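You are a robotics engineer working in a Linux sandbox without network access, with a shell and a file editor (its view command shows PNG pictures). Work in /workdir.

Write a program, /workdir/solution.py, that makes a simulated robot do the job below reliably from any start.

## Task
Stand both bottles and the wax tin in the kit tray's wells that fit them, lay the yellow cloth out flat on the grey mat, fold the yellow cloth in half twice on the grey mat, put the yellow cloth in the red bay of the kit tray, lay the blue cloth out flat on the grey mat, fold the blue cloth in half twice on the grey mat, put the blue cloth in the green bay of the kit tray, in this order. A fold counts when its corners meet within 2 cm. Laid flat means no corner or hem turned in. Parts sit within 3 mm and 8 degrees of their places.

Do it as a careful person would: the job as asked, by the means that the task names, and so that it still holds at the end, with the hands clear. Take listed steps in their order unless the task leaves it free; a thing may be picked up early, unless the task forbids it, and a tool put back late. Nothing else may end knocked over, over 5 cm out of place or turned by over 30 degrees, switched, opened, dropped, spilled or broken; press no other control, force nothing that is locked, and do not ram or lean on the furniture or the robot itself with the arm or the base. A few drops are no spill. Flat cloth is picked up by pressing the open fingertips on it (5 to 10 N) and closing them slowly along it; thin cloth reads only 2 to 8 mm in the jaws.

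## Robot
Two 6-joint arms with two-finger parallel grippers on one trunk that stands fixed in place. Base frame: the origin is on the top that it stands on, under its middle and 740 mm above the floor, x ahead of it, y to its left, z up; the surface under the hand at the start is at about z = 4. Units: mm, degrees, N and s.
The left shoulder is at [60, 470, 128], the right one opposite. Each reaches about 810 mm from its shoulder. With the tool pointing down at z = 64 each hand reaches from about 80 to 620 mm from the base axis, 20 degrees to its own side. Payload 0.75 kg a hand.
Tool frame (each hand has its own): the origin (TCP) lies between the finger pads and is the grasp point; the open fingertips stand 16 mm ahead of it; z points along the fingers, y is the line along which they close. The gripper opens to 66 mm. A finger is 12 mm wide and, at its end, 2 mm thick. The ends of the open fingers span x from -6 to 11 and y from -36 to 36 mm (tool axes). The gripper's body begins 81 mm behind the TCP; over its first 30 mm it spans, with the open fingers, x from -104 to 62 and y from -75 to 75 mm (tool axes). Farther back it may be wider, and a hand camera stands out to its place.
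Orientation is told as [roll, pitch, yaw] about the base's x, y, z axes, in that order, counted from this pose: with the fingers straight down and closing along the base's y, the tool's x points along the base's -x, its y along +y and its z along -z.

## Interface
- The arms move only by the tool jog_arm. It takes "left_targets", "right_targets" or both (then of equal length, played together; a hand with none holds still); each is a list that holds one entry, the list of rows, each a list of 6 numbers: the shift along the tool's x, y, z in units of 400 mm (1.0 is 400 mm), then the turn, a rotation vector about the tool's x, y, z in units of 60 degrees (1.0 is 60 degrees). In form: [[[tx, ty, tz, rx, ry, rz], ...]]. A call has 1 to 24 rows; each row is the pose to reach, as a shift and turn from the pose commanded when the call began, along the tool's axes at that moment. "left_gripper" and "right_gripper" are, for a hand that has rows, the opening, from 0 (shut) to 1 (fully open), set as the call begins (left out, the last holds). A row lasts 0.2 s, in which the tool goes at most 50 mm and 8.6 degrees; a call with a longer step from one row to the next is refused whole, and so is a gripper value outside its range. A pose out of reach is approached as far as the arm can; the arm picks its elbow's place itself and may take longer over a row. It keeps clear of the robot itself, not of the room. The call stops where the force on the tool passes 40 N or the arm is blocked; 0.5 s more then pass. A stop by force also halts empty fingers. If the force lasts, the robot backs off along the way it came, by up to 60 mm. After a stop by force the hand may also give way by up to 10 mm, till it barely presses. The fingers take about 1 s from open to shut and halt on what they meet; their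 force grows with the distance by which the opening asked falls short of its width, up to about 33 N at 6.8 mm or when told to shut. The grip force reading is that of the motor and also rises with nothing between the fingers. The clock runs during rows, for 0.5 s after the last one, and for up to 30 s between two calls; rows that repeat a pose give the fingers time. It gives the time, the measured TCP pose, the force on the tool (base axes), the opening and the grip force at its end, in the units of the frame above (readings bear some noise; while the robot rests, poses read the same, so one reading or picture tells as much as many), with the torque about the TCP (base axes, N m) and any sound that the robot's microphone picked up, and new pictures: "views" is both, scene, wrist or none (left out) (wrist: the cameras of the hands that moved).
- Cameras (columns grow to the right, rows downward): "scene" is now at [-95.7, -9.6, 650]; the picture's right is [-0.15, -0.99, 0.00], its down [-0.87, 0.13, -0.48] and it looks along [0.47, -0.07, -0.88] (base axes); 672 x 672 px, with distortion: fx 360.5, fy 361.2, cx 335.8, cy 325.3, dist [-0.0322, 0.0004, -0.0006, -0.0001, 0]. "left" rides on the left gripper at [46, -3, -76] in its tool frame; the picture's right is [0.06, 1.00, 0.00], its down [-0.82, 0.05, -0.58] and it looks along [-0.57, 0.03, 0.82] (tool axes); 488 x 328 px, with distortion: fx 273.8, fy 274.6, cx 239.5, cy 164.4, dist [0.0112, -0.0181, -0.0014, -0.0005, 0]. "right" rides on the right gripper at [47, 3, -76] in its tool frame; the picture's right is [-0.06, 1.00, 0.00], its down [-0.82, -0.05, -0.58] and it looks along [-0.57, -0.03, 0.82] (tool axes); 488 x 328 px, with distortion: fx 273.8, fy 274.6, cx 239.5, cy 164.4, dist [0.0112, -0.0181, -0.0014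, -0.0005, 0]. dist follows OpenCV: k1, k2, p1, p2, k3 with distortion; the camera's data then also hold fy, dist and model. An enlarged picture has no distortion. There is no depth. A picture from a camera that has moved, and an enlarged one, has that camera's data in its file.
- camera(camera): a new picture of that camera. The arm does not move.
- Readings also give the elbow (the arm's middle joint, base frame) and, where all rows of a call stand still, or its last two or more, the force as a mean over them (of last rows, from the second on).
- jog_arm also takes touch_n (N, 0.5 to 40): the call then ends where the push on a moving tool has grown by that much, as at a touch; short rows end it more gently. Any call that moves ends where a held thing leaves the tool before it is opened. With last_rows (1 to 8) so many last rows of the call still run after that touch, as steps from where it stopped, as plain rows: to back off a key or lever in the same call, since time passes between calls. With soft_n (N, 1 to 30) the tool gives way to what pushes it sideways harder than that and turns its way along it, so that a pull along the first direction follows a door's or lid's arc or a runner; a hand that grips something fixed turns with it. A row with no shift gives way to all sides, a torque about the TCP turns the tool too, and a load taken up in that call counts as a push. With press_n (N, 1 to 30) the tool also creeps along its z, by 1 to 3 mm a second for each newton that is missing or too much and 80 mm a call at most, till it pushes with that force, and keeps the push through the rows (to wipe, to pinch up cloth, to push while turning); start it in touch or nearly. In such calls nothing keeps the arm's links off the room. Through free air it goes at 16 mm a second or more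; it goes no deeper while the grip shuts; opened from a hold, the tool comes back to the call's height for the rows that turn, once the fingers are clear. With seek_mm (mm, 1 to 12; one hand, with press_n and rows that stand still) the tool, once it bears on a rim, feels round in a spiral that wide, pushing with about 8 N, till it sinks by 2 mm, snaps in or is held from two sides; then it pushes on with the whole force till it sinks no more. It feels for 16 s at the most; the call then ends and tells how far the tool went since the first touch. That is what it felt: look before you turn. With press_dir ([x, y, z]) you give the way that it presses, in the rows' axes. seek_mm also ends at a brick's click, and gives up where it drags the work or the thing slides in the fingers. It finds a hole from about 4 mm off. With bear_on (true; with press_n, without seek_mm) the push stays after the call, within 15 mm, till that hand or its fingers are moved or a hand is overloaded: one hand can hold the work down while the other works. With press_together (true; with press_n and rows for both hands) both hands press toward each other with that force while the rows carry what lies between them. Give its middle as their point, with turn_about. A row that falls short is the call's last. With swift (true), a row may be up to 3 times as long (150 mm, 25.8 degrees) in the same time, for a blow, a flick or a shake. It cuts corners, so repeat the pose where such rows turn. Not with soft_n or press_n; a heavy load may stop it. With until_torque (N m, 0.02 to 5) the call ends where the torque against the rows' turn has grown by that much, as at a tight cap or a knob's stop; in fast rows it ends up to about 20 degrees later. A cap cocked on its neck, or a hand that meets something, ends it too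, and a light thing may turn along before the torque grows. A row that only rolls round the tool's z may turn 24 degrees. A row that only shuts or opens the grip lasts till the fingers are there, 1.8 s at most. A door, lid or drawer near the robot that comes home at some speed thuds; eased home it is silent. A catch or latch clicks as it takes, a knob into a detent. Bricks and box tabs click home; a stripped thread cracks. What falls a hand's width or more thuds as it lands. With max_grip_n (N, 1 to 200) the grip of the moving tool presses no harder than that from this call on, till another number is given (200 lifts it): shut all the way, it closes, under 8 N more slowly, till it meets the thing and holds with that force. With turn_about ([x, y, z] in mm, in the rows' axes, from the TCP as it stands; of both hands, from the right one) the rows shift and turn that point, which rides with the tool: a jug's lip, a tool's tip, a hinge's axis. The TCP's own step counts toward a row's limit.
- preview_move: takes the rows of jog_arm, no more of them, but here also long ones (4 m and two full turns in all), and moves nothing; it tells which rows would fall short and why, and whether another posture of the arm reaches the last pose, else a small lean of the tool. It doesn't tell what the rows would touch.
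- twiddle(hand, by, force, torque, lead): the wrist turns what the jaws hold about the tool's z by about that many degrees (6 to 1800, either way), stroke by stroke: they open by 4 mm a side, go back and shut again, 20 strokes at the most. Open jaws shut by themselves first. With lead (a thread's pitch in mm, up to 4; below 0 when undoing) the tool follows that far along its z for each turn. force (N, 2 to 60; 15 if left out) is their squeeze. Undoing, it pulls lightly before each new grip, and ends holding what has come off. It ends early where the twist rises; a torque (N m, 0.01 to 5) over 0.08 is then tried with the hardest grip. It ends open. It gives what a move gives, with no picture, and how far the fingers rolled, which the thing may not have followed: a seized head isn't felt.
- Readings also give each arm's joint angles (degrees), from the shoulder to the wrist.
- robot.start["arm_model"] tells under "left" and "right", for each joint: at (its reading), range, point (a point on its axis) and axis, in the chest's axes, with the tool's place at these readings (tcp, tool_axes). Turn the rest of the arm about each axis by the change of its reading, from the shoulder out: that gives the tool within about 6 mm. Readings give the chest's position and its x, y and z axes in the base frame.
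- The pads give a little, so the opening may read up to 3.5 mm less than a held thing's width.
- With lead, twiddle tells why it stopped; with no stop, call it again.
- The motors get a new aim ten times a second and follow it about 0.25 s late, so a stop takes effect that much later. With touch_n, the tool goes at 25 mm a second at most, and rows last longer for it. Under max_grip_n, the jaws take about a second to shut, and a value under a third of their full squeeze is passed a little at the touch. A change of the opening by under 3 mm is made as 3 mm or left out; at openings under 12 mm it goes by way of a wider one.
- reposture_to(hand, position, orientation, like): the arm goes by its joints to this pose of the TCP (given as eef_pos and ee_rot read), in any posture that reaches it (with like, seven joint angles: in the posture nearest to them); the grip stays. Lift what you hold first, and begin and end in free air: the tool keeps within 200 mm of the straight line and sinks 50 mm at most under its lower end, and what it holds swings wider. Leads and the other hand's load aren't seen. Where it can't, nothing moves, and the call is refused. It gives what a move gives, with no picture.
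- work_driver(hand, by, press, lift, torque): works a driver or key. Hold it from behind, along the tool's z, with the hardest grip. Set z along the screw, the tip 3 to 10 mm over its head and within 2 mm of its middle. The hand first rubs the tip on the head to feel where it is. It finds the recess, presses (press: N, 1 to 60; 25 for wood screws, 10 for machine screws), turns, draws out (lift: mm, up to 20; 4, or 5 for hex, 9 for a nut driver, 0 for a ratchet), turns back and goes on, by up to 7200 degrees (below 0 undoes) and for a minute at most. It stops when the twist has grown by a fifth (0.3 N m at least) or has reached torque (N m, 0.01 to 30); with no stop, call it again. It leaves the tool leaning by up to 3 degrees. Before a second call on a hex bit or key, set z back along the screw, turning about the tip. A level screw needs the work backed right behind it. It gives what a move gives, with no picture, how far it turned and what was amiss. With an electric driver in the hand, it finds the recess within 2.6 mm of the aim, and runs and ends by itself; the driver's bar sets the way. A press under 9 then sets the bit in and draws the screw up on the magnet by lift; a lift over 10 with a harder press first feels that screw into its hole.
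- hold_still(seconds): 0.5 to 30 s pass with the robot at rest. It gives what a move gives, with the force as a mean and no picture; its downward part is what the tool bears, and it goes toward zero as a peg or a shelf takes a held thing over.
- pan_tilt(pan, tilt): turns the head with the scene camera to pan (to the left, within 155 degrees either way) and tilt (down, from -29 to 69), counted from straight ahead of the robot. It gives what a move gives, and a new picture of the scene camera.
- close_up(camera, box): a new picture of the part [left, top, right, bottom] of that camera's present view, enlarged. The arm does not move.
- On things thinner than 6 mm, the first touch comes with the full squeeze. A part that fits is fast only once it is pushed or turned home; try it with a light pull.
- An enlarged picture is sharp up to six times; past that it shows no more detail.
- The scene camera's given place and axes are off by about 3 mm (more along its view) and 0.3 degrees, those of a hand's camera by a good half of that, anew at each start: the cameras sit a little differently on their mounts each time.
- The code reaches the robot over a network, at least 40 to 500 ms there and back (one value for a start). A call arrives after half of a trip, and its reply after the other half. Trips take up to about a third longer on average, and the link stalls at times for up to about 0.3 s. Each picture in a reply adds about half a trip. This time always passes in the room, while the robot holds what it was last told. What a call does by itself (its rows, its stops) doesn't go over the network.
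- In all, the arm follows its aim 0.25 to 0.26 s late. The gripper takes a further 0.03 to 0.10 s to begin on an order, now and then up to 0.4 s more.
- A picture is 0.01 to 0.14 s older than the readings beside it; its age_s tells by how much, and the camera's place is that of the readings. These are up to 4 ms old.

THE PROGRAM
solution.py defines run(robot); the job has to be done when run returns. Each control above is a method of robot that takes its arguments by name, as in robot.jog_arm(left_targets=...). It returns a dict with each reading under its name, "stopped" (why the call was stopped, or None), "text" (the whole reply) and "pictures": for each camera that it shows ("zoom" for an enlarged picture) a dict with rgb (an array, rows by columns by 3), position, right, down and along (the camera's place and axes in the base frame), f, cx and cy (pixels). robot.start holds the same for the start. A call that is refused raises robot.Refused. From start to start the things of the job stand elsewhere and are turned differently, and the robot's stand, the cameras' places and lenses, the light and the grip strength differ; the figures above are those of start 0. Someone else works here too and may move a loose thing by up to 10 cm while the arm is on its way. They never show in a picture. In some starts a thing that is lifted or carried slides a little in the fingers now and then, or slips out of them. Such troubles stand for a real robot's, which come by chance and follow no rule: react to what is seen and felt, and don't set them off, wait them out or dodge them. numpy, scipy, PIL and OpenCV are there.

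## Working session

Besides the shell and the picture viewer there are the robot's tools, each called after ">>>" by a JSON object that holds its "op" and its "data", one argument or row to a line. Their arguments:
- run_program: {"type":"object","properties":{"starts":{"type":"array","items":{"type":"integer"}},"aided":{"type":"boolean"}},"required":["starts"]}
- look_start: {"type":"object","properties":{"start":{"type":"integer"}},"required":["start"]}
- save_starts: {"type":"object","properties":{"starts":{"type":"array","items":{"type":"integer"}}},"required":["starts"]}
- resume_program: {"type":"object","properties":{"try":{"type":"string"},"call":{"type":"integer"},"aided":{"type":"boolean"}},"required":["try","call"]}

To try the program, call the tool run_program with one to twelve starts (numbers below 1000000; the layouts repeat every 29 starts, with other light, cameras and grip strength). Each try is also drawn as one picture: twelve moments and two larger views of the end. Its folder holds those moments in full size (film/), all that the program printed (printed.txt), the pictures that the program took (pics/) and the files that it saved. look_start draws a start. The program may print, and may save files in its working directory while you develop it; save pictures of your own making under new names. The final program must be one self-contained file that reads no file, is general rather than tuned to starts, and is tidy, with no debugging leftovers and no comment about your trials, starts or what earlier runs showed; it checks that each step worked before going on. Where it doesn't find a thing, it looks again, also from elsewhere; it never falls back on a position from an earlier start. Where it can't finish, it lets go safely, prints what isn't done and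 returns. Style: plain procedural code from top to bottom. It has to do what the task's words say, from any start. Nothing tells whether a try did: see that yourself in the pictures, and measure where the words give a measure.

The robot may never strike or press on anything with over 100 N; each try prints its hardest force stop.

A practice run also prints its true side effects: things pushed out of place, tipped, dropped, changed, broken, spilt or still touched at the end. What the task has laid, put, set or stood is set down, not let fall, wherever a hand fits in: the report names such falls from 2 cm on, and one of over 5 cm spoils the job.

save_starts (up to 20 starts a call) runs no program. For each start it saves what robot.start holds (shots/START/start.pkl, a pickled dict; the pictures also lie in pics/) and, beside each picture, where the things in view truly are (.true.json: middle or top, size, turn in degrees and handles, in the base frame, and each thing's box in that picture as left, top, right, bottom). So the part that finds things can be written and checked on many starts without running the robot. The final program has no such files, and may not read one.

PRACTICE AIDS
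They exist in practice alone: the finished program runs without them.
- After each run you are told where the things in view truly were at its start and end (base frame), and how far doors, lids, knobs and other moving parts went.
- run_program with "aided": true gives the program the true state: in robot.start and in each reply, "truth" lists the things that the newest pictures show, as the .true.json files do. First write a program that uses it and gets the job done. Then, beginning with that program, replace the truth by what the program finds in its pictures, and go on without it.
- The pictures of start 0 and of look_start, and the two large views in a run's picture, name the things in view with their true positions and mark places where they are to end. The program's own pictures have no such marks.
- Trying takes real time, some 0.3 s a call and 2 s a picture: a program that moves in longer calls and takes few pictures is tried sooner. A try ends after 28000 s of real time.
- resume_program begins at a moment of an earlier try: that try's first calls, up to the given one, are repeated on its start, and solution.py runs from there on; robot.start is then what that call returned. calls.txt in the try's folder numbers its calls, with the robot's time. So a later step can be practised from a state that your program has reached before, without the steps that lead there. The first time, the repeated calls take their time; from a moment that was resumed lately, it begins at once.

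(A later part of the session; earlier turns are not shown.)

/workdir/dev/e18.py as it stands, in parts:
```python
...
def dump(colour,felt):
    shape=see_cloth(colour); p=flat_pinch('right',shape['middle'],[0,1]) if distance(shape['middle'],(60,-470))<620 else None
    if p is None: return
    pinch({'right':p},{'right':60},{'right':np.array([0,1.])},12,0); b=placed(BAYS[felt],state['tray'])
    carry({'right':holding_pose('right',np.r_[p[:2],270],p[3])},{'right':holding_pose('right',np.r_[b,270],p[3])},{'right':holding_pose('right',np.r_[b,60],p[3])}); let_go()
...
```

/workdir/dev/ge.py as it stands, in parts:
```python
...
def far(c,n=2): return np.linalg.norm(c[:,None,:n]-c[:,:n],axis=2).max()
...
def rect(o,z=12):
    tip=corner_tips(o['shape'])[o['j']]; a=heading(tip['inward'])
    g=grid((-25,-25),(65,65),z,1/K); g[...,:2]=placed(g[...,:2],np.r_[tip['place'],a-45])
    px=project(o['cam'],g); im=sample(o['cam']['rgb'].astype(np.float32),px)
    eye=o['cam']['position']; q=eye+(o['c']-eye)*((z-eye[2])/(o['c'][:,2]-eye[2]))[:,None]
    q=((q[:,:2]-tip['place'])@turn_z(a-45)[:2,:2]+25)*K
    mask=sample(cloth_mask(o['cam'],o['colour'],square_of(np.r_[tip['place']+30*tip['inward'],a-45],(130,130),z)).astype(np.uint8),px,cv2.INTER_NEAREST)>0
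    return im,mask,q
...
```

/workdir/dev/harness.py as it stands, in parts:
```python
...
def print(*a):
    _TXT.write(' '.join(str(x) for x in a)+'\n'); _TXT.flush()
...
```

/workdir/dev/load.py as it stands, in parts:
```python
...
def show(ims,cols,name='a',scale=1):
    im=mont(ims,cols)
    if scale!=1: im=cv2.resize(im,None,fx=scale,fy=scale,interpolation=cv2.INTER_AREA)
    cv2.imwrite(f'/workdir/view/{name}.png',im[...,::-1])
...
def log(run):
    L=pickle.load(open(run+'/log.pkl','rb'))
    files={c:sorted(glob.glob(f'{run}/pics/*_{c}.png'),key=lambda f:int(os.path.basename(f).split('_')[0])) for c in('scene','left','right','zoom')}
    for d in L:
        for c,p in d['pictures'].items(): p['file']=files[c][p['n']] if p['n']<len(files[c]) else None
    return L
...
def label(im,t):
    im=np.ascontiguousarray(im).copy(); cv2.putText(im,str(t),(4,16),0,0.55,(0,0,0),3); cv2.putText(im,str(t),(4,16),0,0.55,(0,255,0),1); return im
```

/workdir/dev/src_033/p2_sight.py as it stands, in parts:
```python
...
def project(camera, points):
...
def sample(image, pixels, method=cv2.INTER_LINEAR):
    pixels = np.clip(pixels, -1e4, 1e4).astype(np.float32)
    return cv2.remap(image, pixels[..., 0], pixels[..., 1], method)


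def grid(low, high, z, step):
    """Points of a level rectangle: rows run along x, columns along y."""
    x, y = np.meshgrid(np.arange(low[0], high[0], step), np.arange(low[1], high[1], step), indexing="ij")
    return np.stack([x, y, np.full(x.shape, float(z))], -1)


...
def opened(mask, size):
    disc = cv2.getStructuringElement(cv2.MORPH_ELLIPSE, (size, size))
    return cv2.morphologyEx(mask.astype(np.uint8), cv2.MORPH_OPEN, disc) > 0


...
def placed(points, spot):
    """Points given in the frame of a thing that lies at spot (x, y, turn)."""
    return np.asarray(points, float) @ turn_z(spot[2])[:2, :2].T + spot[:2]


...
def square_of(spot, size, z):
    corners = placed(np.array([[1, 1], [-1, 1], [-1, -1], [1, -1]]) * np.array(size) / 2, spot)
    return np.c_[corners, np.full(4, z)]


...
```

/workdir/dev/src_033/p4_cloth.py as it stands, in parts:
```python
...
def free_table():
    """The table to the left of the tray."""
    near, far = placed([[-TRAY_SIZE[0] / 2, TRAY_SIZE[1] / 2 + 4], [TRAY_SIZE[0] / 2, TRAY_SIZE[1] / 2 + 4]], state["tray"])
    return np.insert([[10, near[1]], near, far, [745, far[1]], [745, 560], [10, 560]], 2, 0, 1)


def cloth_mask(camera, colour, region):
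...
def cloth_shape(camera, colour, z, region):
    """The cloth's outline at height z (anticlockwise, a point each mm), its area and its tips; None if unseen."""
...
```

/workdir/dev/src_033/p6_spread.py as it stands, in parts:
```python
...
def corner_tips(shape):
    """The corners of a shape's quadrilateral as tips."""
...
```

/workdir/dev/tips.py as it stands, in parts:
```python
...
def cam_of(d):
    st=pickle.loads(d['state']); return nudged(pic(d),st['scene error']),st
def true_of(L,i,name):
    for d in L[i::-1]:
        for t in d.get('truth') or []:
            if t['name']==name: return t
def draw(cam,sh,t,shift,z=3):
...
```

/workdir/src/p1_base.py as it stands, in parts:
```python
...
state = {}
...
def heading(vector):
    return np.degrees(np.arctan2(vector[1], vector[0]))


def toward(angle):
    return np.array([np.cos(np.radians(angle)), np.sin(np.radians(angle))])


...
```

View /workdir/view/b.png

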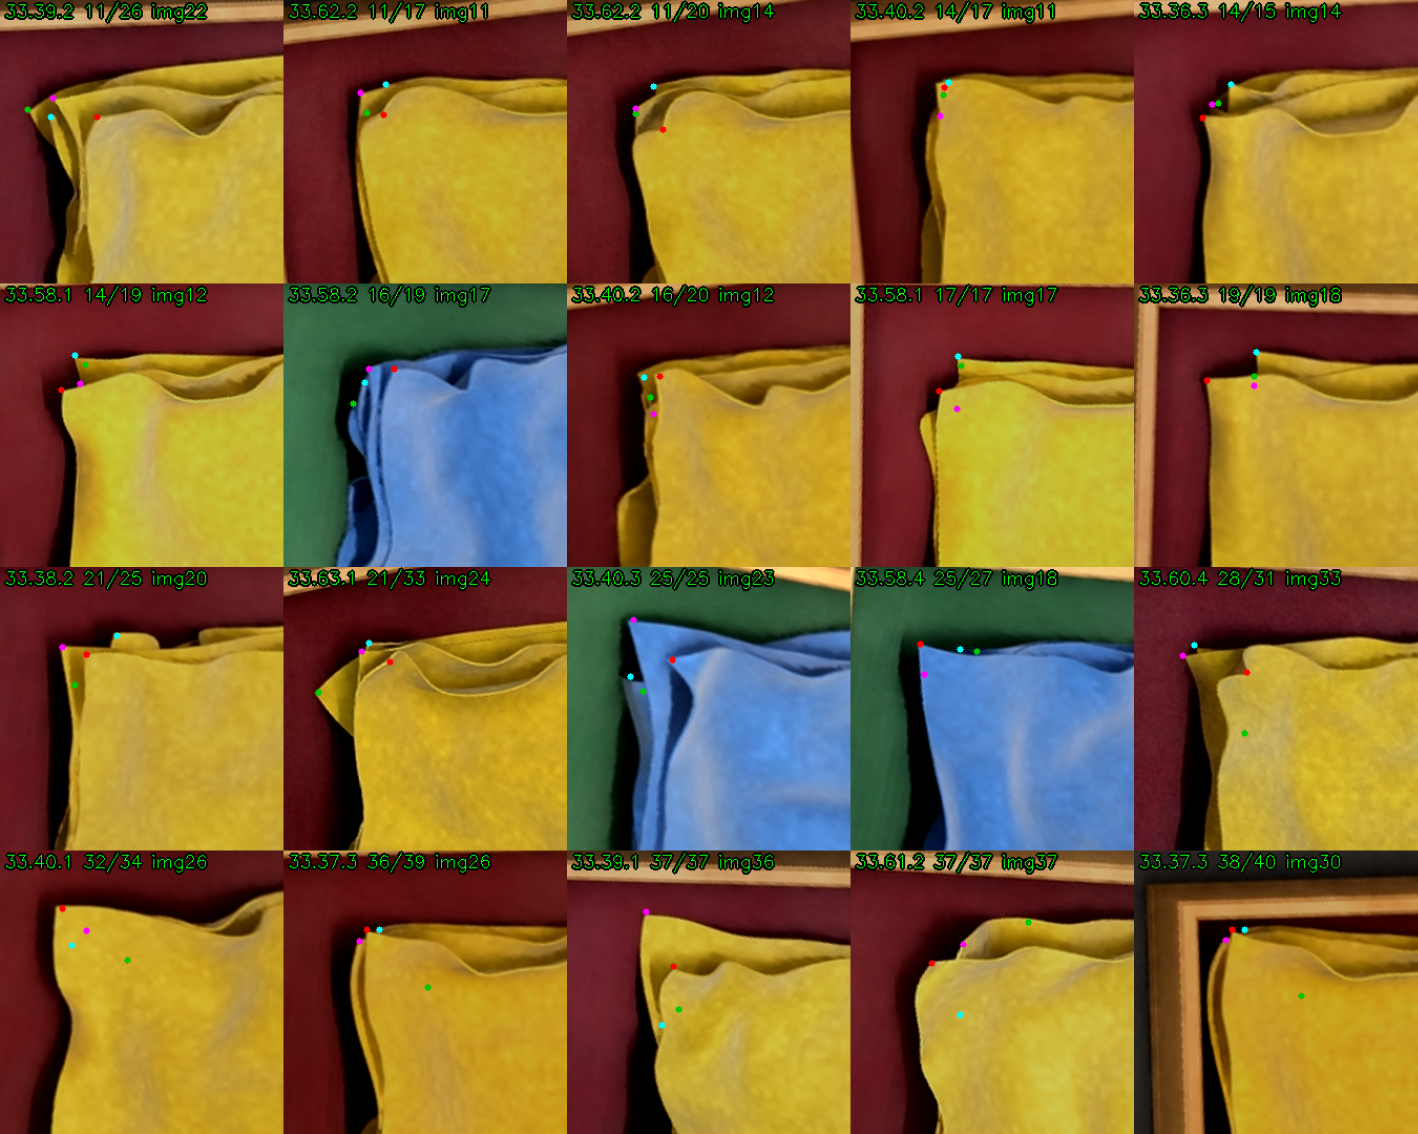

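View /workdir/view/a.png

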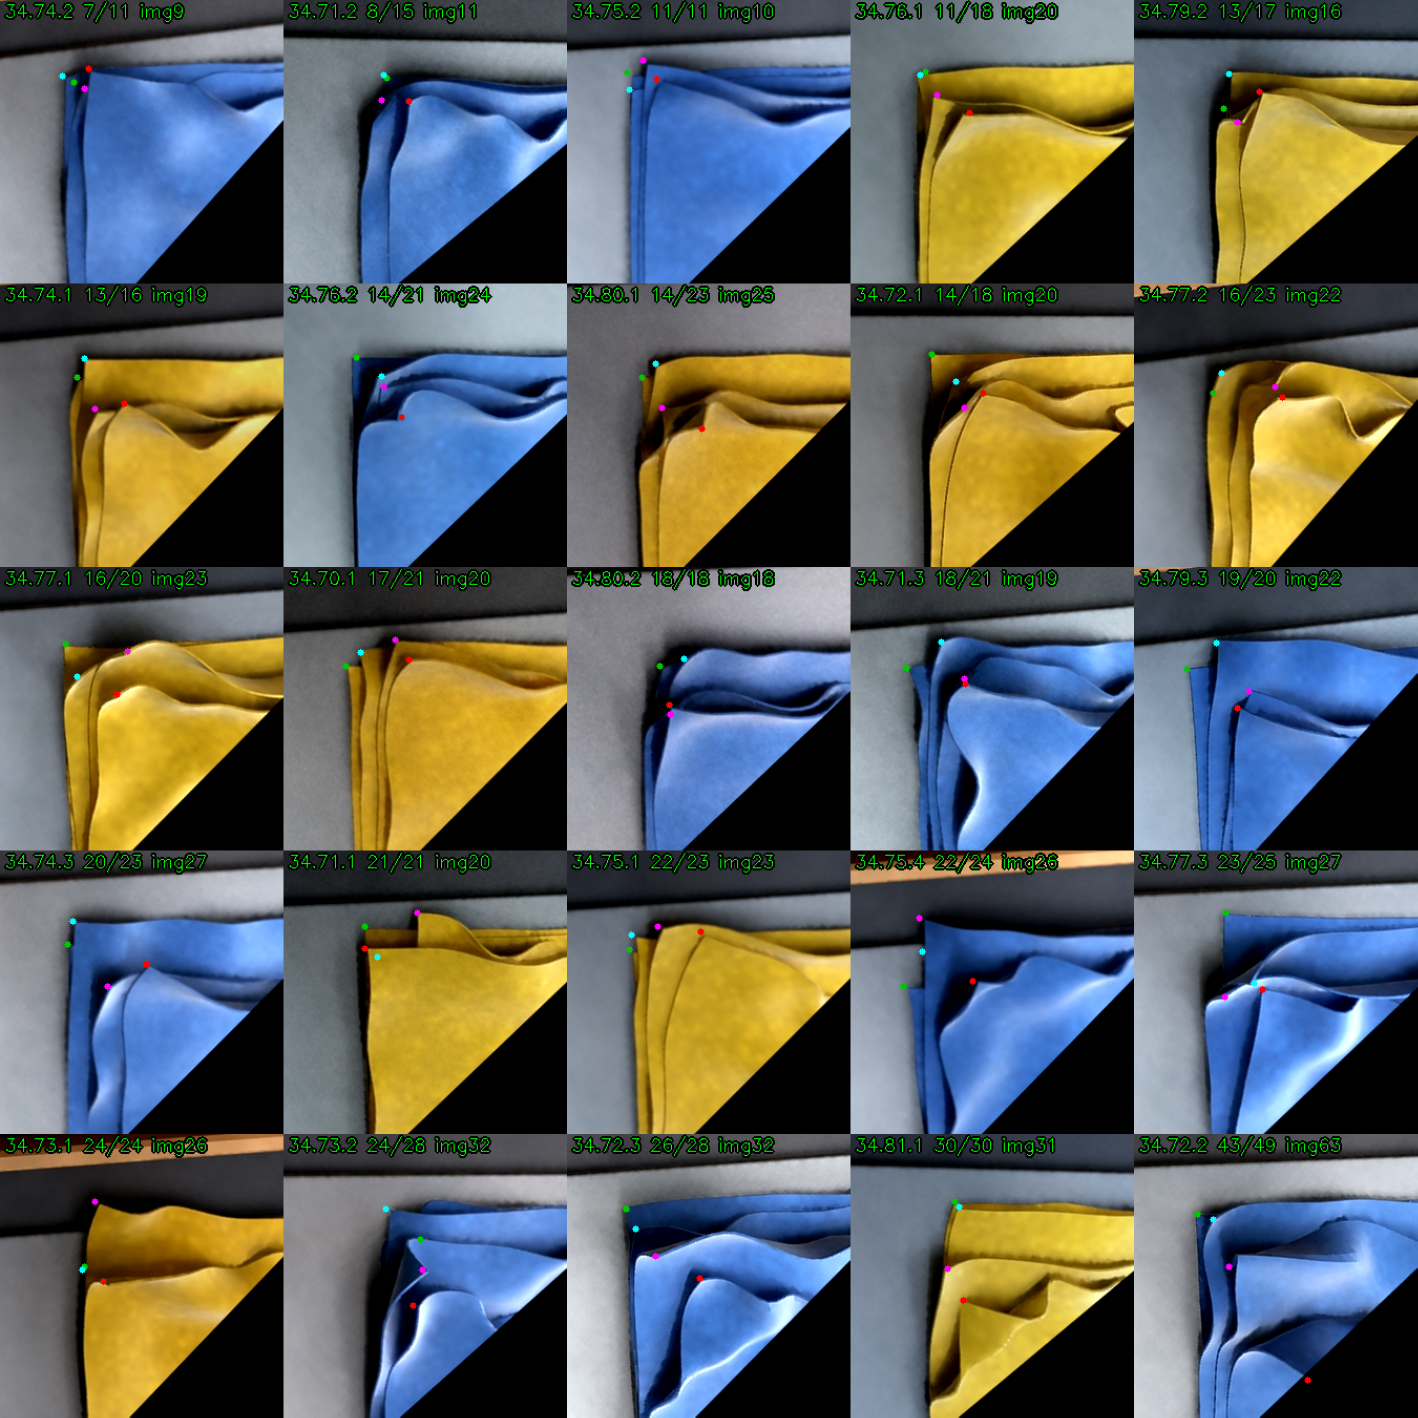

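```bash
cd /workdir; for s in 78 81 70; do echo == $s; grep "SEEN\|CASE" runs/034_start$s/log.txt | tail -21 | cut -c8-130 | awk 'NR>3 && NR<19'; done; cat > dev/g4.py <<'E'
import sys; sys.path.insert(0,'/workdir/dev')
from tips import *
ims=[]
for r,a,b in (('78',8,18),('81',6,16),('70',6,16)):
    r='/workdir/runs/034_start'+r; L=log(r); z=None; k=0
    for l in open(r+'/log.txt'):
        if l.startswith('#') and 'zoom:' in l: z=int(l.split()[0][1:])
        if l.strip().startswith('SEEN'):
            k+=1
            if a<=k<b:
                cam,st=cam_of(L[z]); state.update(st); col=l.split()[1]; sh=cloth_shape(cam,col,5,free_table())
                shift=st['shift']; ims.append(label(cv2.resize(draw(cam,sh,true_of(L,z,col+' cloth'),shift),(240,240),interpolation=cv2.INTER_AREA),f'{r[-2:]} {k}'))
show(ims,6)
E
python3 dev/g4.py
```

```text
== 78
 yellow area 0.90 [216. 255. 264. 257.] [ 9. 35. 14.  6.] rag 30 | (0.87, 23.0, [13.0, 7.0, 14.0, 5.0])
 yellow area 0.90 [252. 229. 255. 229.] [10.  0.  4.  5.] rag 2 | (0.95, 21.0, [5.0, 6.0, 7.0, 21.0])
 yellow area 0.85 [257. 202. 252. 218.] [ 8.  6.  2. 11.] rag 29 | (0.81, 23.0, [13.0, 13.0, 18.0, 5.0])
 yellow area 0.94 [260. 255. 253. 225.] [13. 16.  9.  4.] rag 11 | (0.96, 27.0, [9.0, 13.0, 5.0, 27.0])
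 yellow area 0.96 [255. 249. 255. 244.] [ 6. 12. 11. 17.] rag 10 | (0.95, 18.0, [12.0, 10.0, 18.0, 5.0])
 yellow area 0.97 [258. 254. 253. 235.] [ 2.  7.  2. 13.] rag 7 | (0.98, 18.0, [11.0, 9.0, 18.0, 5.0])
 yellow area 0.90 [255. 238. 244. 227.] [ 0.  8.  3. 11.] rag 7 | (0.93, 18.0, [11.0, 9.0, 18.0, 5.0])
 yellow area 0.93 [253. 246. 254. 229.] [ 4.  4. 16.  4.] rag 19 | (0.93, 21.0, [9.0, 16.0, 5.0, 14.0])
 yellow area 0.92 [254. 242. 254. 230.] [ 0. 21.  5. 13.] rag 19 | (0.95, 19.0, [15.0, 11.0, 19.0, 5.0])
 yellow area 0.91 [256. 244. 255. 214.] [ 2.  2. 19.  5.] rag 6 | (0.93, 21.0, [10.0, 16.0, 5.0, 16.0])
 yellow area 0.95 [256. 252. 256. 230.] [ 3. 17.  9. 13.] rag 14 | (0.95, 16.0, [13.0, 12.0, 16.0, 5.0])
 yellow area 0.93 [256. 248. 256. 222.] [7. 8. 9. 6.] rag 3 | (0.95, 21.0, [12.0, 17.0, 5.0, 12.0])
 yellow area 0.91 [262. 259. 255. 201.] [ 1. 16.  8. 10.] rag 8 | (0.96, 20.0, [13.0, 12.0, 20.0, 5.0])
 yellow area 0.92 [253. 258. 259. 217.] [15.  9. 27.  7.] rag 18 | (0.9, 21.0, [5.0, 16.0, 5.0, 16.0])
 yellow area 0.89 [257. 244. 252. 205.] [4. 7. 4. 6.] rag 8 | (0.95, 22.0, [17.0, 13.0, 22.0, 6.0])
== 81
 blue area 0.65 [142. 220. 206. 276.] [12.  9.  5.  3.] rag 11 | (0.65, 28.0, [12.0, 6.0, 19.0, 3.0])
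 blue area 0.73 [212. 205. 194. 247.] [6. 3. 3. 2.] rag 22 | (0.71, 26.0, [5.0, 9.0, 5.0, 5.0])
 blue area 0.79 [202. 249. 202. 258.] [ 6. 23.  4.  1.] rag 16 | (0.78, 24.0, [20.0, 17.0, 12.0, 11.0])
 blue area 0.66 [256. 149. 237. 195.] [12.  5.  1. 14.] rag 10 | (0.64, 37.0, [5.0, 12.0, 5.0, 12.0])
 blue area 0.71 [254. 157. 255. 203.] [23.  7.  8. 11.] rag 17 | (0.69, 29.0, [20.0, 16.0, 11.0, 27.0])
 blue area 0.79 [249. 214. 254. 191.] [ 1. 11.  5. 11.] rag 10 | (0.79, 21.0, [5.0, 11.0, 5.0, 13.0])
 blue area 0.77 [250. 202. 249. 195.] [22.  7.  3.  1.] rag 9 | (0.77, 26.0, [26.0, 17.0, 11.0, 17.0])
 blue area 0.77 [252. 197. 253. 193.] [ 6.  3.  4. 11.] rag 8 | (0.76, 21.0, [5.0, 12.0, 5.0, 5.0])
 blue area 0.79 [255. 198. 253. 201.] [23.  6.  5.  6.] rag 11 | (0.76, 29.0, [29.0, 19.0, 11.0, 16.0])
 blue area 0.76 [250. 189. 253. 199.] [ 5.  6.  5. 11.] rag 12 | (0.75, 21.0, [5.0, 11.0, 5.0, 5.0])
 blue area 0.77 [252. 203. 258. 196.] [20.  5. 21.  8.] rag 20 | (0.74, 29.0, [23.0, 17.0, 11.0, 16.0])
 blue area 0.78 [258. 198. 253. 194.] [ 3. 11.  3. 10.] rag 4 | (0.77, 26.0, [5.0, 12.0, 4.0, 5.0])
 blue area 0.95 [247. 240. 257. 249.] [25.  4.  9.  4.] rag 16 | (0.94, 20.0, [5.0, 18.0, 16.0, 5.0])
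 blue area 0.99 [255. 254. 255. 247.] [16.  4.  4.  0.] rag 5 | (0.97, 19.0, [5.0, 11.0, 11.0, 5.0])
 blue area 0.99 [253. 254. 256. 244.] [15.  3.  4.  1.] rag 5 | (0.97, 19.0, [5.0, 11.0, 11.0, 5.0])
== 70
 blue area 0.32 [ 95. 242. 211. 142.] [ 2.  5. 86.  1.] rag 42 | (0.33, 49.0, [1.0, 1.0, 1.0, 1.0])
 blue area 0.47 [168. 277.  79. 317.] [82.  9. 15. 19.] rag 52 | (0.45, 33.0, [5.0, 5.0, 1.0, 11.0])
 blue area 0.47 [176. 290.  94. 292.] [93. 11. 15. 20.] rag 55 | (0.45, 33.0, [5.0, 5.0, 1.0, 12.0])
 blue area 0.51 [345.  53. 190. 245.] [41. 21.  6. 12.] rag 39 | (0.53, 26.0, [7.0, 5.0, 16.0, 5.0])
 blue area 0.44 [245. 121. 207. 129.] [18.  9.  2.  3.] rag 15 | (0.41, 40.0, [5.0, 5.0, 5.0, 5.0])
 blue area 0.52 [176. 184. 250. 193.] [69. 22.  5. 21.] rag 55 | (0.51, 46.0, [24.0, 17.0, 26.0, 16.0])
 blue area 0.93 [256. 233. 230. 262.] [11. 18.  3. 14.] rag 30 | (0.9, 25.0, [18.0, 5.0, 12.0, 5.0])
 blue area 0.98 [253. 259. 251. 246.] [12.  4. 20.  3.] rag 10 | (0.96, 18.0, [9.0, 18.0, 8.0, 18.0])
 blue area 0.99 [257. 254. 252. 250.] [12.  1. 14.  3.] rag 9 | (0.96, 17.0, [9.0, 17.0, 5.0, 13.0])
 blue area 0.99 [254. 253. 253. 249.] [ 9.  1. 14.  2.] rag 10 | (0.96, 15.0, [9.0, 15.0, 5.0, 14.0])
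 blue area 0.99 [253. 253. 256. 248.] [ 7.  0. 15.  2.] rag 10 | (0.98, 15.0, [9.0, 15.0, 5.0, 13.0])
 blue area 0.96 [256. 255. 249. 243.] [ 5. 20. 12. 20.] rag 13 | (0.94, 16.0, [8.0, 11.0, 12.0, 5.0])
 blue area 0.98 [256. 256. 248. 247.] [ 1. 20.  5. 13.] rag 5 | (0.96, 16.0, [5.0, 5.0, 10.0, 5.0])
 blue area 0.98 [252. 253. 252. 250.] [ 1. 18.  4. 13.] rag 5 | (0.94, 16.0, [5.0, 8.0, 9.0, 5.0])
 blue area 0.97 [249. 249. 254. 249.] [ 1. 14.  4. 14.] rag 6 | (0.94, 16.0, [5.0, 7.0, 9.0, 5.0])
```

View /workdir/view/a.png

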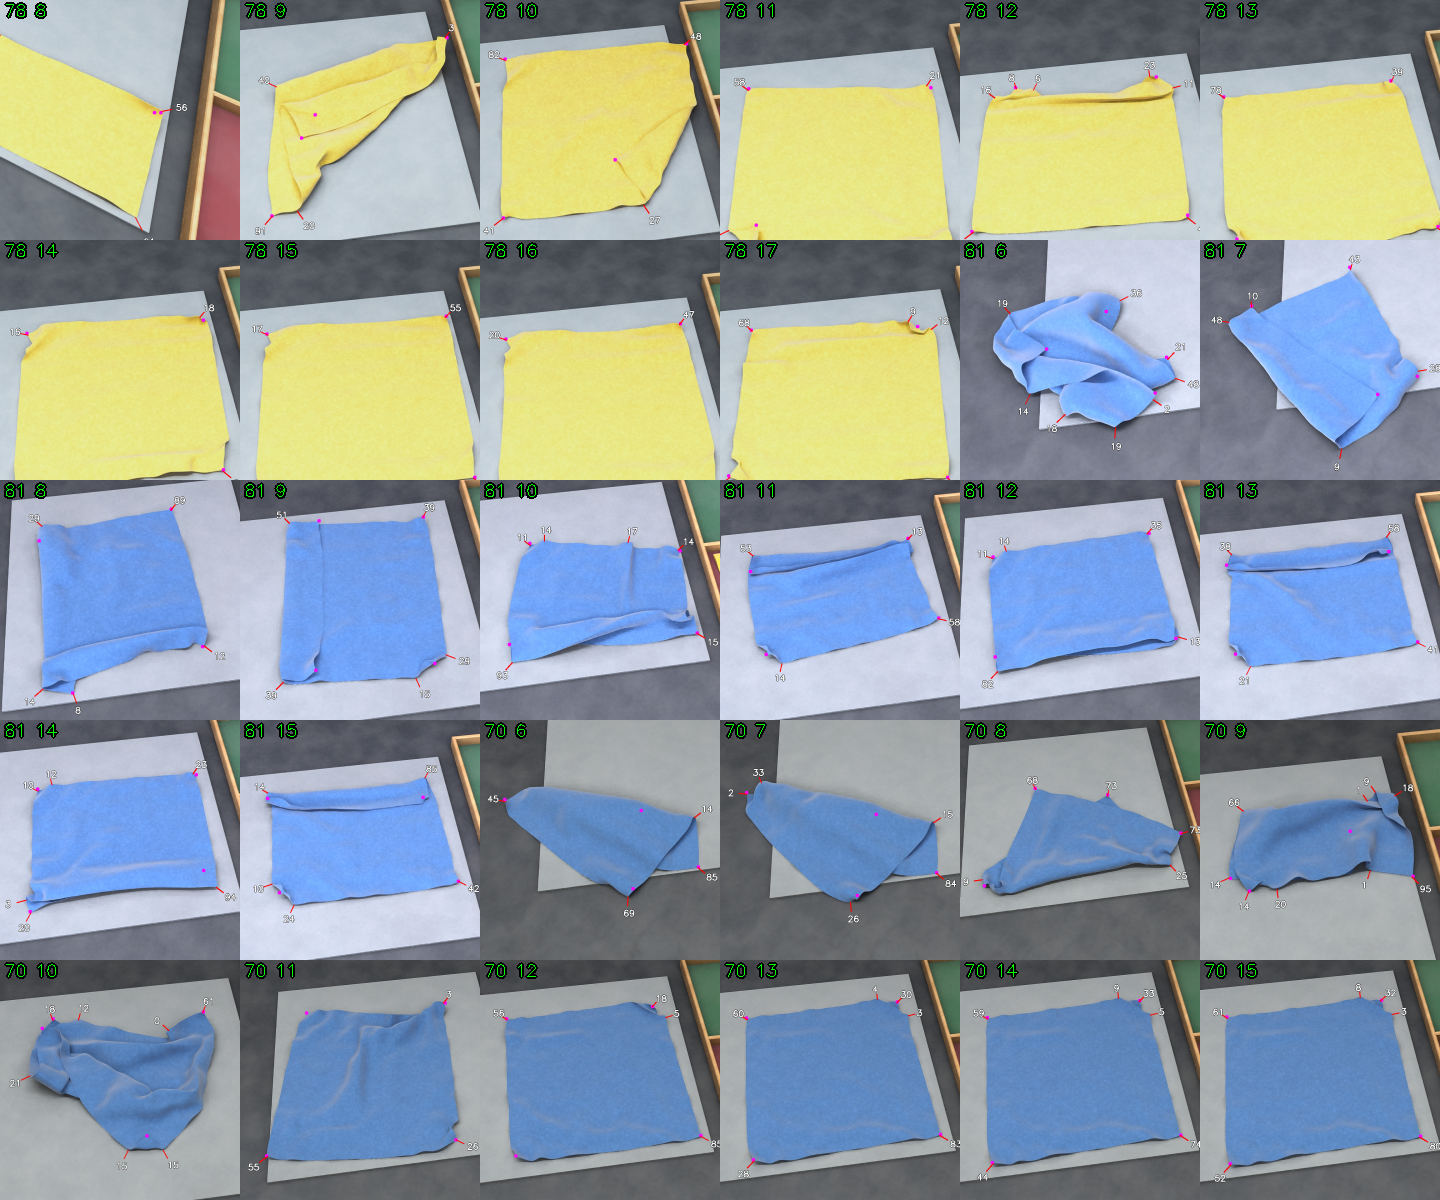

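```bash
cd /workdir; cat > dev/gauge.py <<'E'
def corner_patch(camera, colour, tip, z):
    """A level view of a folded cloth's open corner, three pixels to the mm: its brightness, and where it shows cloth."""
    spot = np.r_[tip["place"], heading(tip["inward"]) - 45]
    points = grid((-25, -25), (65, 65), z, 1 / 3)
    points[..., :2] = placed(points[..., :2], spot)
    pixels = project(camera, points)
    mask = cloth_mask(camera, colour, square_of(np.r_[placed([20, 20], spot), spot[2]], (100, 100), z))
    return np.log(sample(camera["rgb"].max(2).astype(np.float32), pixels) + 12), sample(mask.astype(np.uint8), pixels, cv2.INTER_NEAREST) > 0


def sharp_edges(light):
    """The strength of sharp edges such as hems; the soft shading of a crease counts for little."""
    fine = cv2.GaussianBlur(light, (0, 0), 1.0) - cv2.GaussianBlur(light, (0, 0), 3.5)
    x, y = cv2.Sobel(fine, -1, 1, 0) / 8, cv2.Sobel(fine, -1, 0, 1) / 8
    xx, xy, yy = [cv2.GaussianBlur(v, (0, 0), 1.6) for v in (x * x, x * y, y * y)]
    return np.sqrt(np.hypot(xx - yy, 2 * xy))
E
cat > dev/g5.py <<'E'
import sys; sys.path.insert(0,'/workdir/dev')
from ge import *
exec(open('/workdir/dev/gauge.py').read())
import os
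if not os.path.exists('/tmp/gp.pkl') or os.path.getmtime('/tmp/gp.pkl')<os.path.getmtime('/tmp/gs.pkl'):
    P=[]
    for o in D:
        if not o['Z'] or far(o['c'])>55: continue
        light,mask=corner_patch(o['cam'],o['colour'],corner_tips(o['shape'])[o['j']],12); im,_,q=rect(o)
        P.append(dict({k:v for k,v in o.items() if k!='cam'},light=light,mask=mask,q=q/3,im=im.astype(np.uint8)))
    pickle.dump(P,open('/tmp/gp.pkl','wb'))
P=pickle.load(open('/tmp/gp.pkl','rb'))
def gauge(o,k=3.0,floor=0.004,op=9,angles=(22,45,68)):
    e=sharp_edges(o['light']); mask=o['mask']
    noise=np.median(e[mask]); thr=k*noise+floor
    smooth=opened(mask&(e<thr),op)
    n,lab=cv2.connectedComponents(smooth.astype(np.uint8))
    inner=lab[165:,165:]; inner=inner[inner>0] if (inner>0).sum()>200 else lab[120:,120:][lab[120:,120:]>0]
    top=lab==np.bincount(inner).argmax()
    T=np.argwhere(top)/3; S=np.argwhere(mask)/3
    tt=T[(T@toward(45)).argmin()]-2.2*toward(45)
    ss=[S[(S@toward(a)).argmin()] for a in angles]
    return np.array([tt]+ss),top,e,thr,noise
if __name__=='__main__':
    kind,tag,pre=sys.argv[1:4]; sel=[o for o in P if o['kind']==kind and o['tag']==tag and o['id'].startswith(tuple(pre.split(',')))]; sel.sort(key=lambda o:far(o['c'])); ims=[]
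    for o in sel[int(sys.argv[4]):int(sys.argv[5])]:
        pts,top,e,thr,noise=gauge(o); a=np.clip((o['im']*200./np.median(o['im'].max(2)[o['mask']])-40)*1.25,0,255).astype(np.uint8).copy()
        a[(e>thr)&o['mask']]//=2
        cv2.drawContours(a,cv2.findContours(top.astype(np.uint8),cv2.RETR_EXTERNAL,cv2.CHAIN_APPROX_NONE)[0],-1,(255,255,255),1)
        for k,p in enumerate(o['q']*3): cv2.circle(a,tuple(p[::-1].astype(int)),3,[(0,200,0),(0,255,255),(255,0,255),(255,0,0)][k],-1)
        for p in pts*3: cv2.circle(a,tuple(p[::-1].astype(int)),6,(255,255,255),1)
        ims.append(label(a,f"{o['id']} {far(o['c']):.0f}/{far(o['c'],3):.0f} i{far(o['q']):.0f} g{far(pts):.0f} n{noise*1000:.1f}"))
    show(ims,5,scale=1.05)
E
python3 dev/g5.py scene bay 34 0 25; cp view/a.png view/b.png; python3 dev/g5.py wrist two 34 0 25
```

```text
(no output)
```

View /workdir/view/b.png

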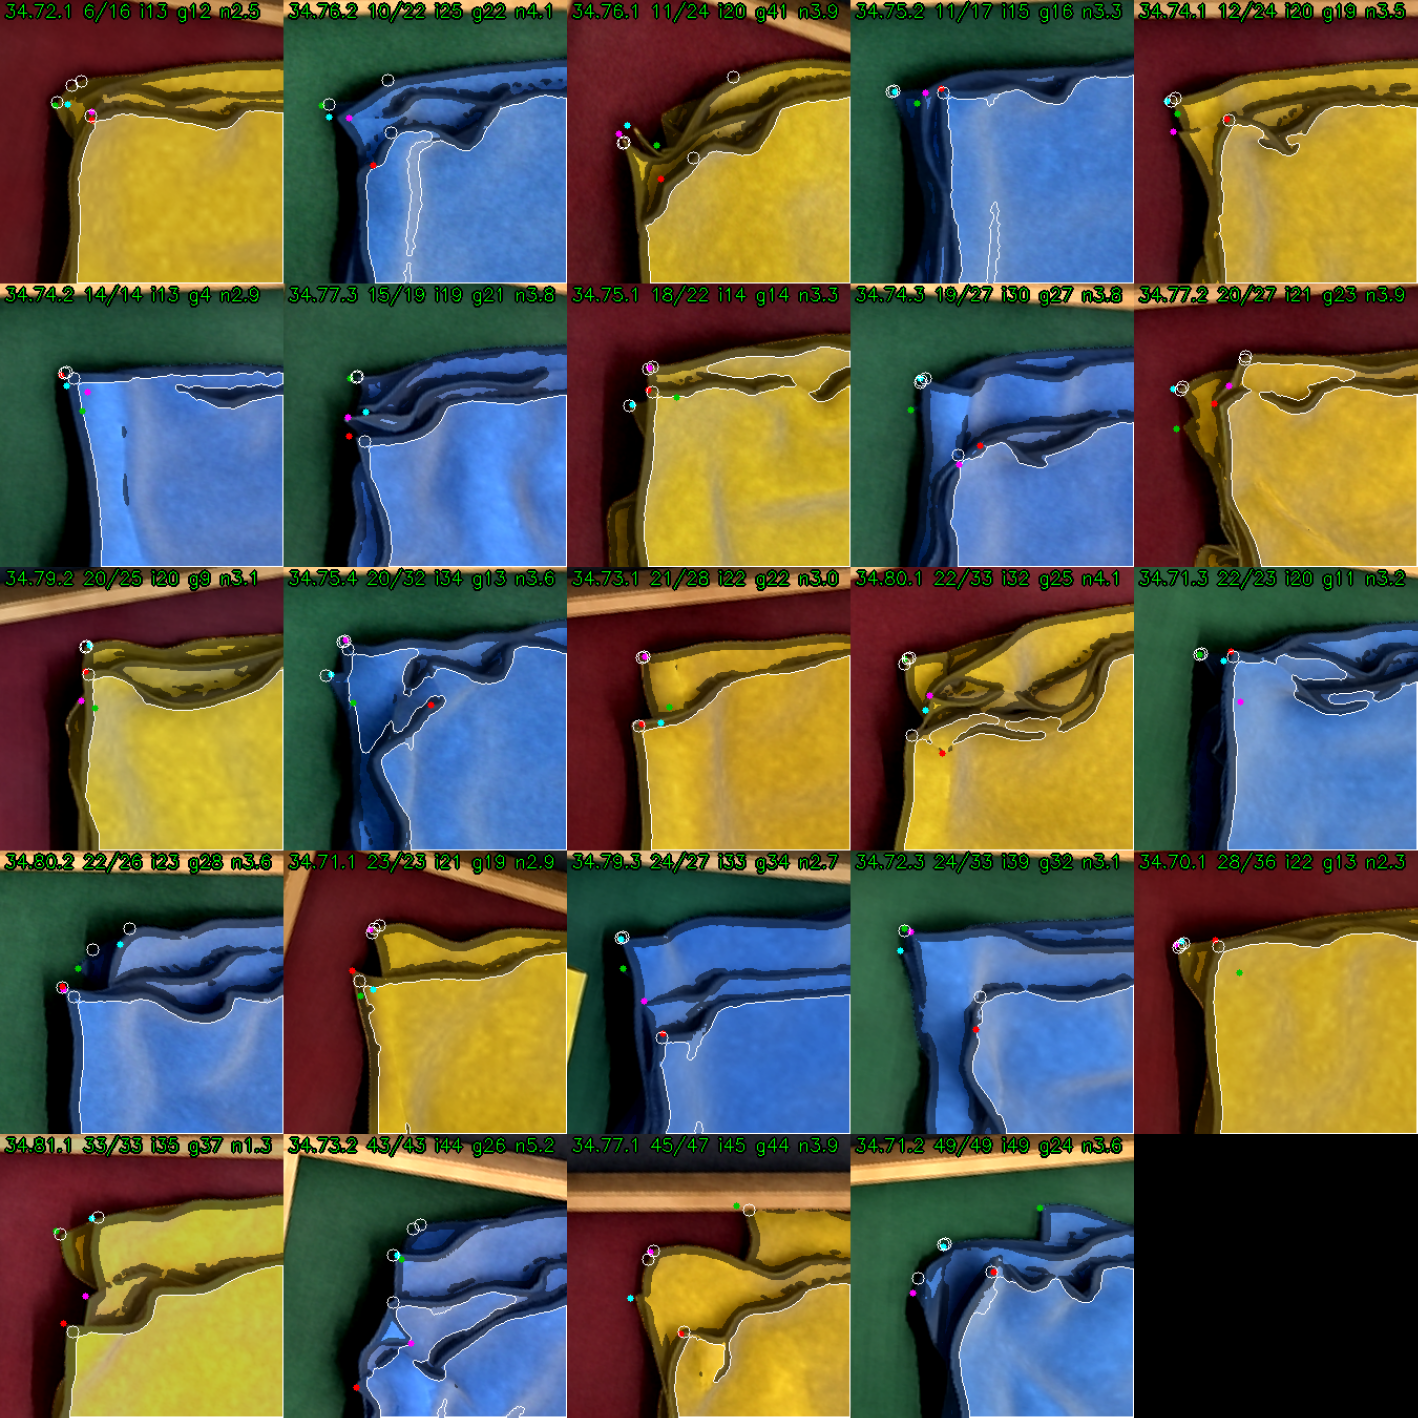

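View /workdir/view/a.png

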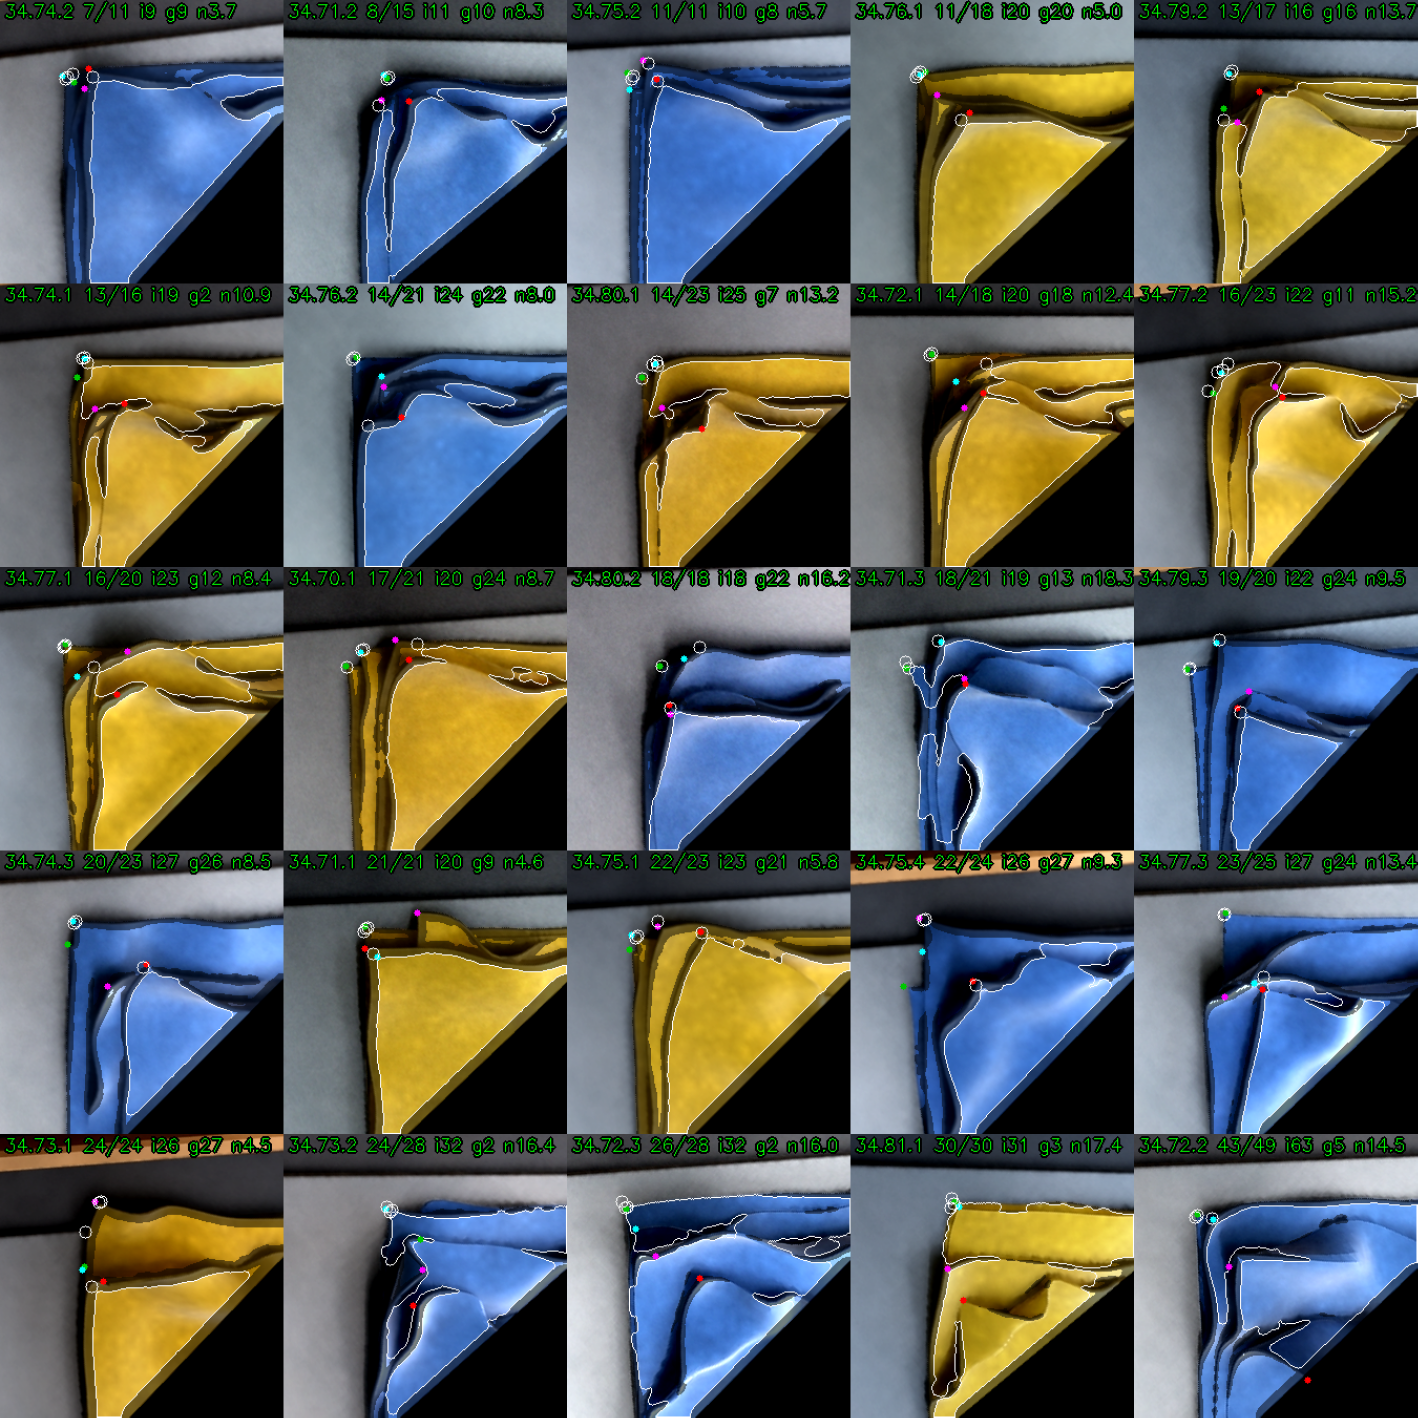

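```bash
cd /workdir; cat > dev/g6.py <<'E'
import sys; sys.path.insert(0,'/workdir/dev')
from g5 import *
for o in P: o['e']=sharp_edges(o['light'])
def toptip(o,k,floor,op):
    e=o['e']; mask=o['mask']; thr=k*np.percentile(e[mask],15)+floor
    n,lab=cv2.connectedComponents(opened(mask&(e<thr),op).astype(np.uint8))
    u=np.add.outer(np.arange(270),np.arange(270)); deep=(lab>0)&(u>u[mask].max()-130)
    if not deep.any(): return np.array([90,90.])
    T=np.argwhere(lab==np.bincount(lab[deep]).argmax())/3
    return T[T.sum(1).argmin()]-1.8
def siltips(o,share=0.34,r=12):
    mask=opened(o['mask'],5); disc=cv2.getStructuringElement(cv2.MORPH_ELLIPSE,(2*r+1,2*r+1)).astype(np.float32)
    f=cv2.filter2D(mask.astype(np.float32),-1,disc/disc.sum(),borderType=cv2.BORDER_REPLICATE)
    S=np.argwhere(mask)/3; C=np.argwhere(mask&(f<share))/3; C=C[C.max(1)<25+42]
    return np.vstack([C]+[S[(S@toward(a)).argmin()] for a in (30,45,60)])
if __name__=='__main__':
  for kind,tag,pre in (('scene','bay',''),('wrist','two','34'),('scene','two','')):
    sel=[o for o in P if o['kind']==kind and o['tag']==tag and o['id'].startswith(pre)]; print(kind,tag,len(sel),np.percentile([np.percentile(o['e'][o['mask']],15) for o in sel],[5,50,95])*1000)
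    for k,floor in ((0,.008),(0,.012),(0,.016),(3,.004),(4,.004),(3,.008),(6,.002)):
      s=''
      for op in (7,13,19):
        d=np.array([toptip(o,k,floor,op)-o['q'][3] for o in sel]); a=d@toward(45); n=np.linalg.norm(d,axis=1)
        s+=' | op%d med %.1f leak %d deep %d bias %.1f'%(op,np.median(n),(a<-6).sum(),(a>8).sum(),np.median(a))
      print(k,floor,s)
E
python3 dev/g6.py
```

```text
scene bay 52 [0.32 1.26 2.  ]
0 0.008  | op7 med 3.2 leak 5 deep 1 bias 0.7 | op13 med 4.4 leak 5 deep 1 bias 1.4 | op19 med 4.5 leak 5 deep 1 bias 1.8
0 0.012  | op7 med 2.8 leak 5 deep 0 bias 0.2 | op13 med 3.7 leak 5 deep 0 bias 0.4 | op19 med 3.9 leak 5 deep 0 bias 0.9
0 0.016  | op7 med 2.7 leak 9 deep 0 bias -0.2 | op13 med 3.5 leak 6 deep 0 bias -0.0 | op19 med 3.7 leak 6 deep 0 bias 0.1
3 0.004  | op7 med 3.3 leak 5 deep 0 bias 0.6 | op13 med 4.3 leak 5 deep 1 bias 1.1 | op19 med 4.3 leak 5 deep 1 bias 1.7
4 0.004  | op7 med 3.2 leak 5 deep 0 bias 0.4 | op13 med 4.0 leak 5 deep 0 bias 0.8 | op19 med 4.1 leak 5 deep 0 bias 1.3
3 0.008  | op7 med 2.9 leak 6 deep 0 bias 0.1 | op13 med 3.3 leak 5 deep 0 bias 0.4 | op19 med 3.9 leak 5 deep 0 bias 0.8
6 0.002  | op7 med 3.3 leak 6 deep 0 bias 0.4 | op13 med 4.1 leak 5 deep 0 bias 0.6 | op19 med 4.2 leak 5 deep 0 bias 1.2
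wrist two 25 [1.61 2.23 2.65]
0 0.008  | op7 med 3.7 leak 3 deep 0 bias 0.8 | op13 med 3.8 leak 3 deep 0 bias 1.0 | op19 med 4.0 leak 3 deep 0 bias 0.9
0 0.012  | op7 med 2.9 leak 2 deep 0 bias 0.4 | op13 med 3.6 leak 3 deep 0 bias 0.5 | op19 med 3.8 leak 3 deep 0 bias 0.4
0 0.016  | op7 med 3.0 leak 3 deep 0 bias 0.2 | op13 med 3.2 leak 3 deep 0 bias 0.2 | op19 med 3.7 leak 3 deep 0 bias 0.2
3 0.004  | op7 med 3.3 leak 2 deep 0 bias 0.5 | op13 med 3.7 leak 3 deep 0 bias 0.8 | op19 med 4.0 leak 3 deep 0 bias 0.7
4 0.004  | op7 med 2.8 leak 2 deep 0 bias 0.4 | op13 med 3.3 leak 3 deep 0 bias 0.5 | op19 med 3.8 leak 3 deep 0 bias 0.5
3 0.008  | op7 med 3.1 leak 3 deep 0 bias 0.2 | op13 med 3.4 leak 3 deep 0 bias 0.4 | op19 med 3.6 leak 3 deep 0 bias 0.2
6 0.002  | op7 med 3.0 leak 3 deep 0 bias 0.2 | op13 med 3.4 leak 3 deep 0 bias 0.2 | op19 med 3.5 leak 3 deep 0 bias 0.2
scene two 62 [0.3  1.22 1.82]
0 0.008  | op7 med 5.9 leak 19 deep 0 bias -0.8 | op13 med 4.0 leak 16 deep 0 bias -0.1 | op19 med 4.2 leak 12 deep 0 bias 1.1
0 0.012  | op7 med 6.8 leak 21 deep 0 bias -2.0 | op13 med 6.5 leak 20 deep 0 bias -0.9 | op19 med 5.6 leak 19 deep 0 bias -0.7
0 0.016  | op7 med 8.3 leak 23 deep 0 bias -3.1 | op13 med 7.7 leak 22 deep 0 bias -2.5 | op19 med 6.3 leak 22 deep 0 bias -1.4
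3 0.004  | op7 med 5.4 leak 18 deep 0 bias -0.6 | op13 med 4.3 leak 16 deep 0 bias 0.3 | op19 med 4.9 leak 12 deep 0 bias 1.2
4 0.004  | op7 med 4.7 leak 21 deep 0 bias -1.3 | op13 med 4.5 leak 19 deep 0 bias -0.1 | op19 med 4.5 leak 15 deep 0 bias 0.4
3 0.008  | op7 med 6.7 leak 21 deep 0 bias -2.1 | op13 med 6.6 leak 21 deep 0 bias -0.9 | op19 med 5.3 leak 19 deep 0 bias -0.6
6 0.002  | op7 med 4.9 leak 21 deep 0 bias -1.1 | op13 med 5.8 leak 19 deep 0 bias -0.4 | op19 med 5.5 leak 15 deep 0 bias 0.4
```

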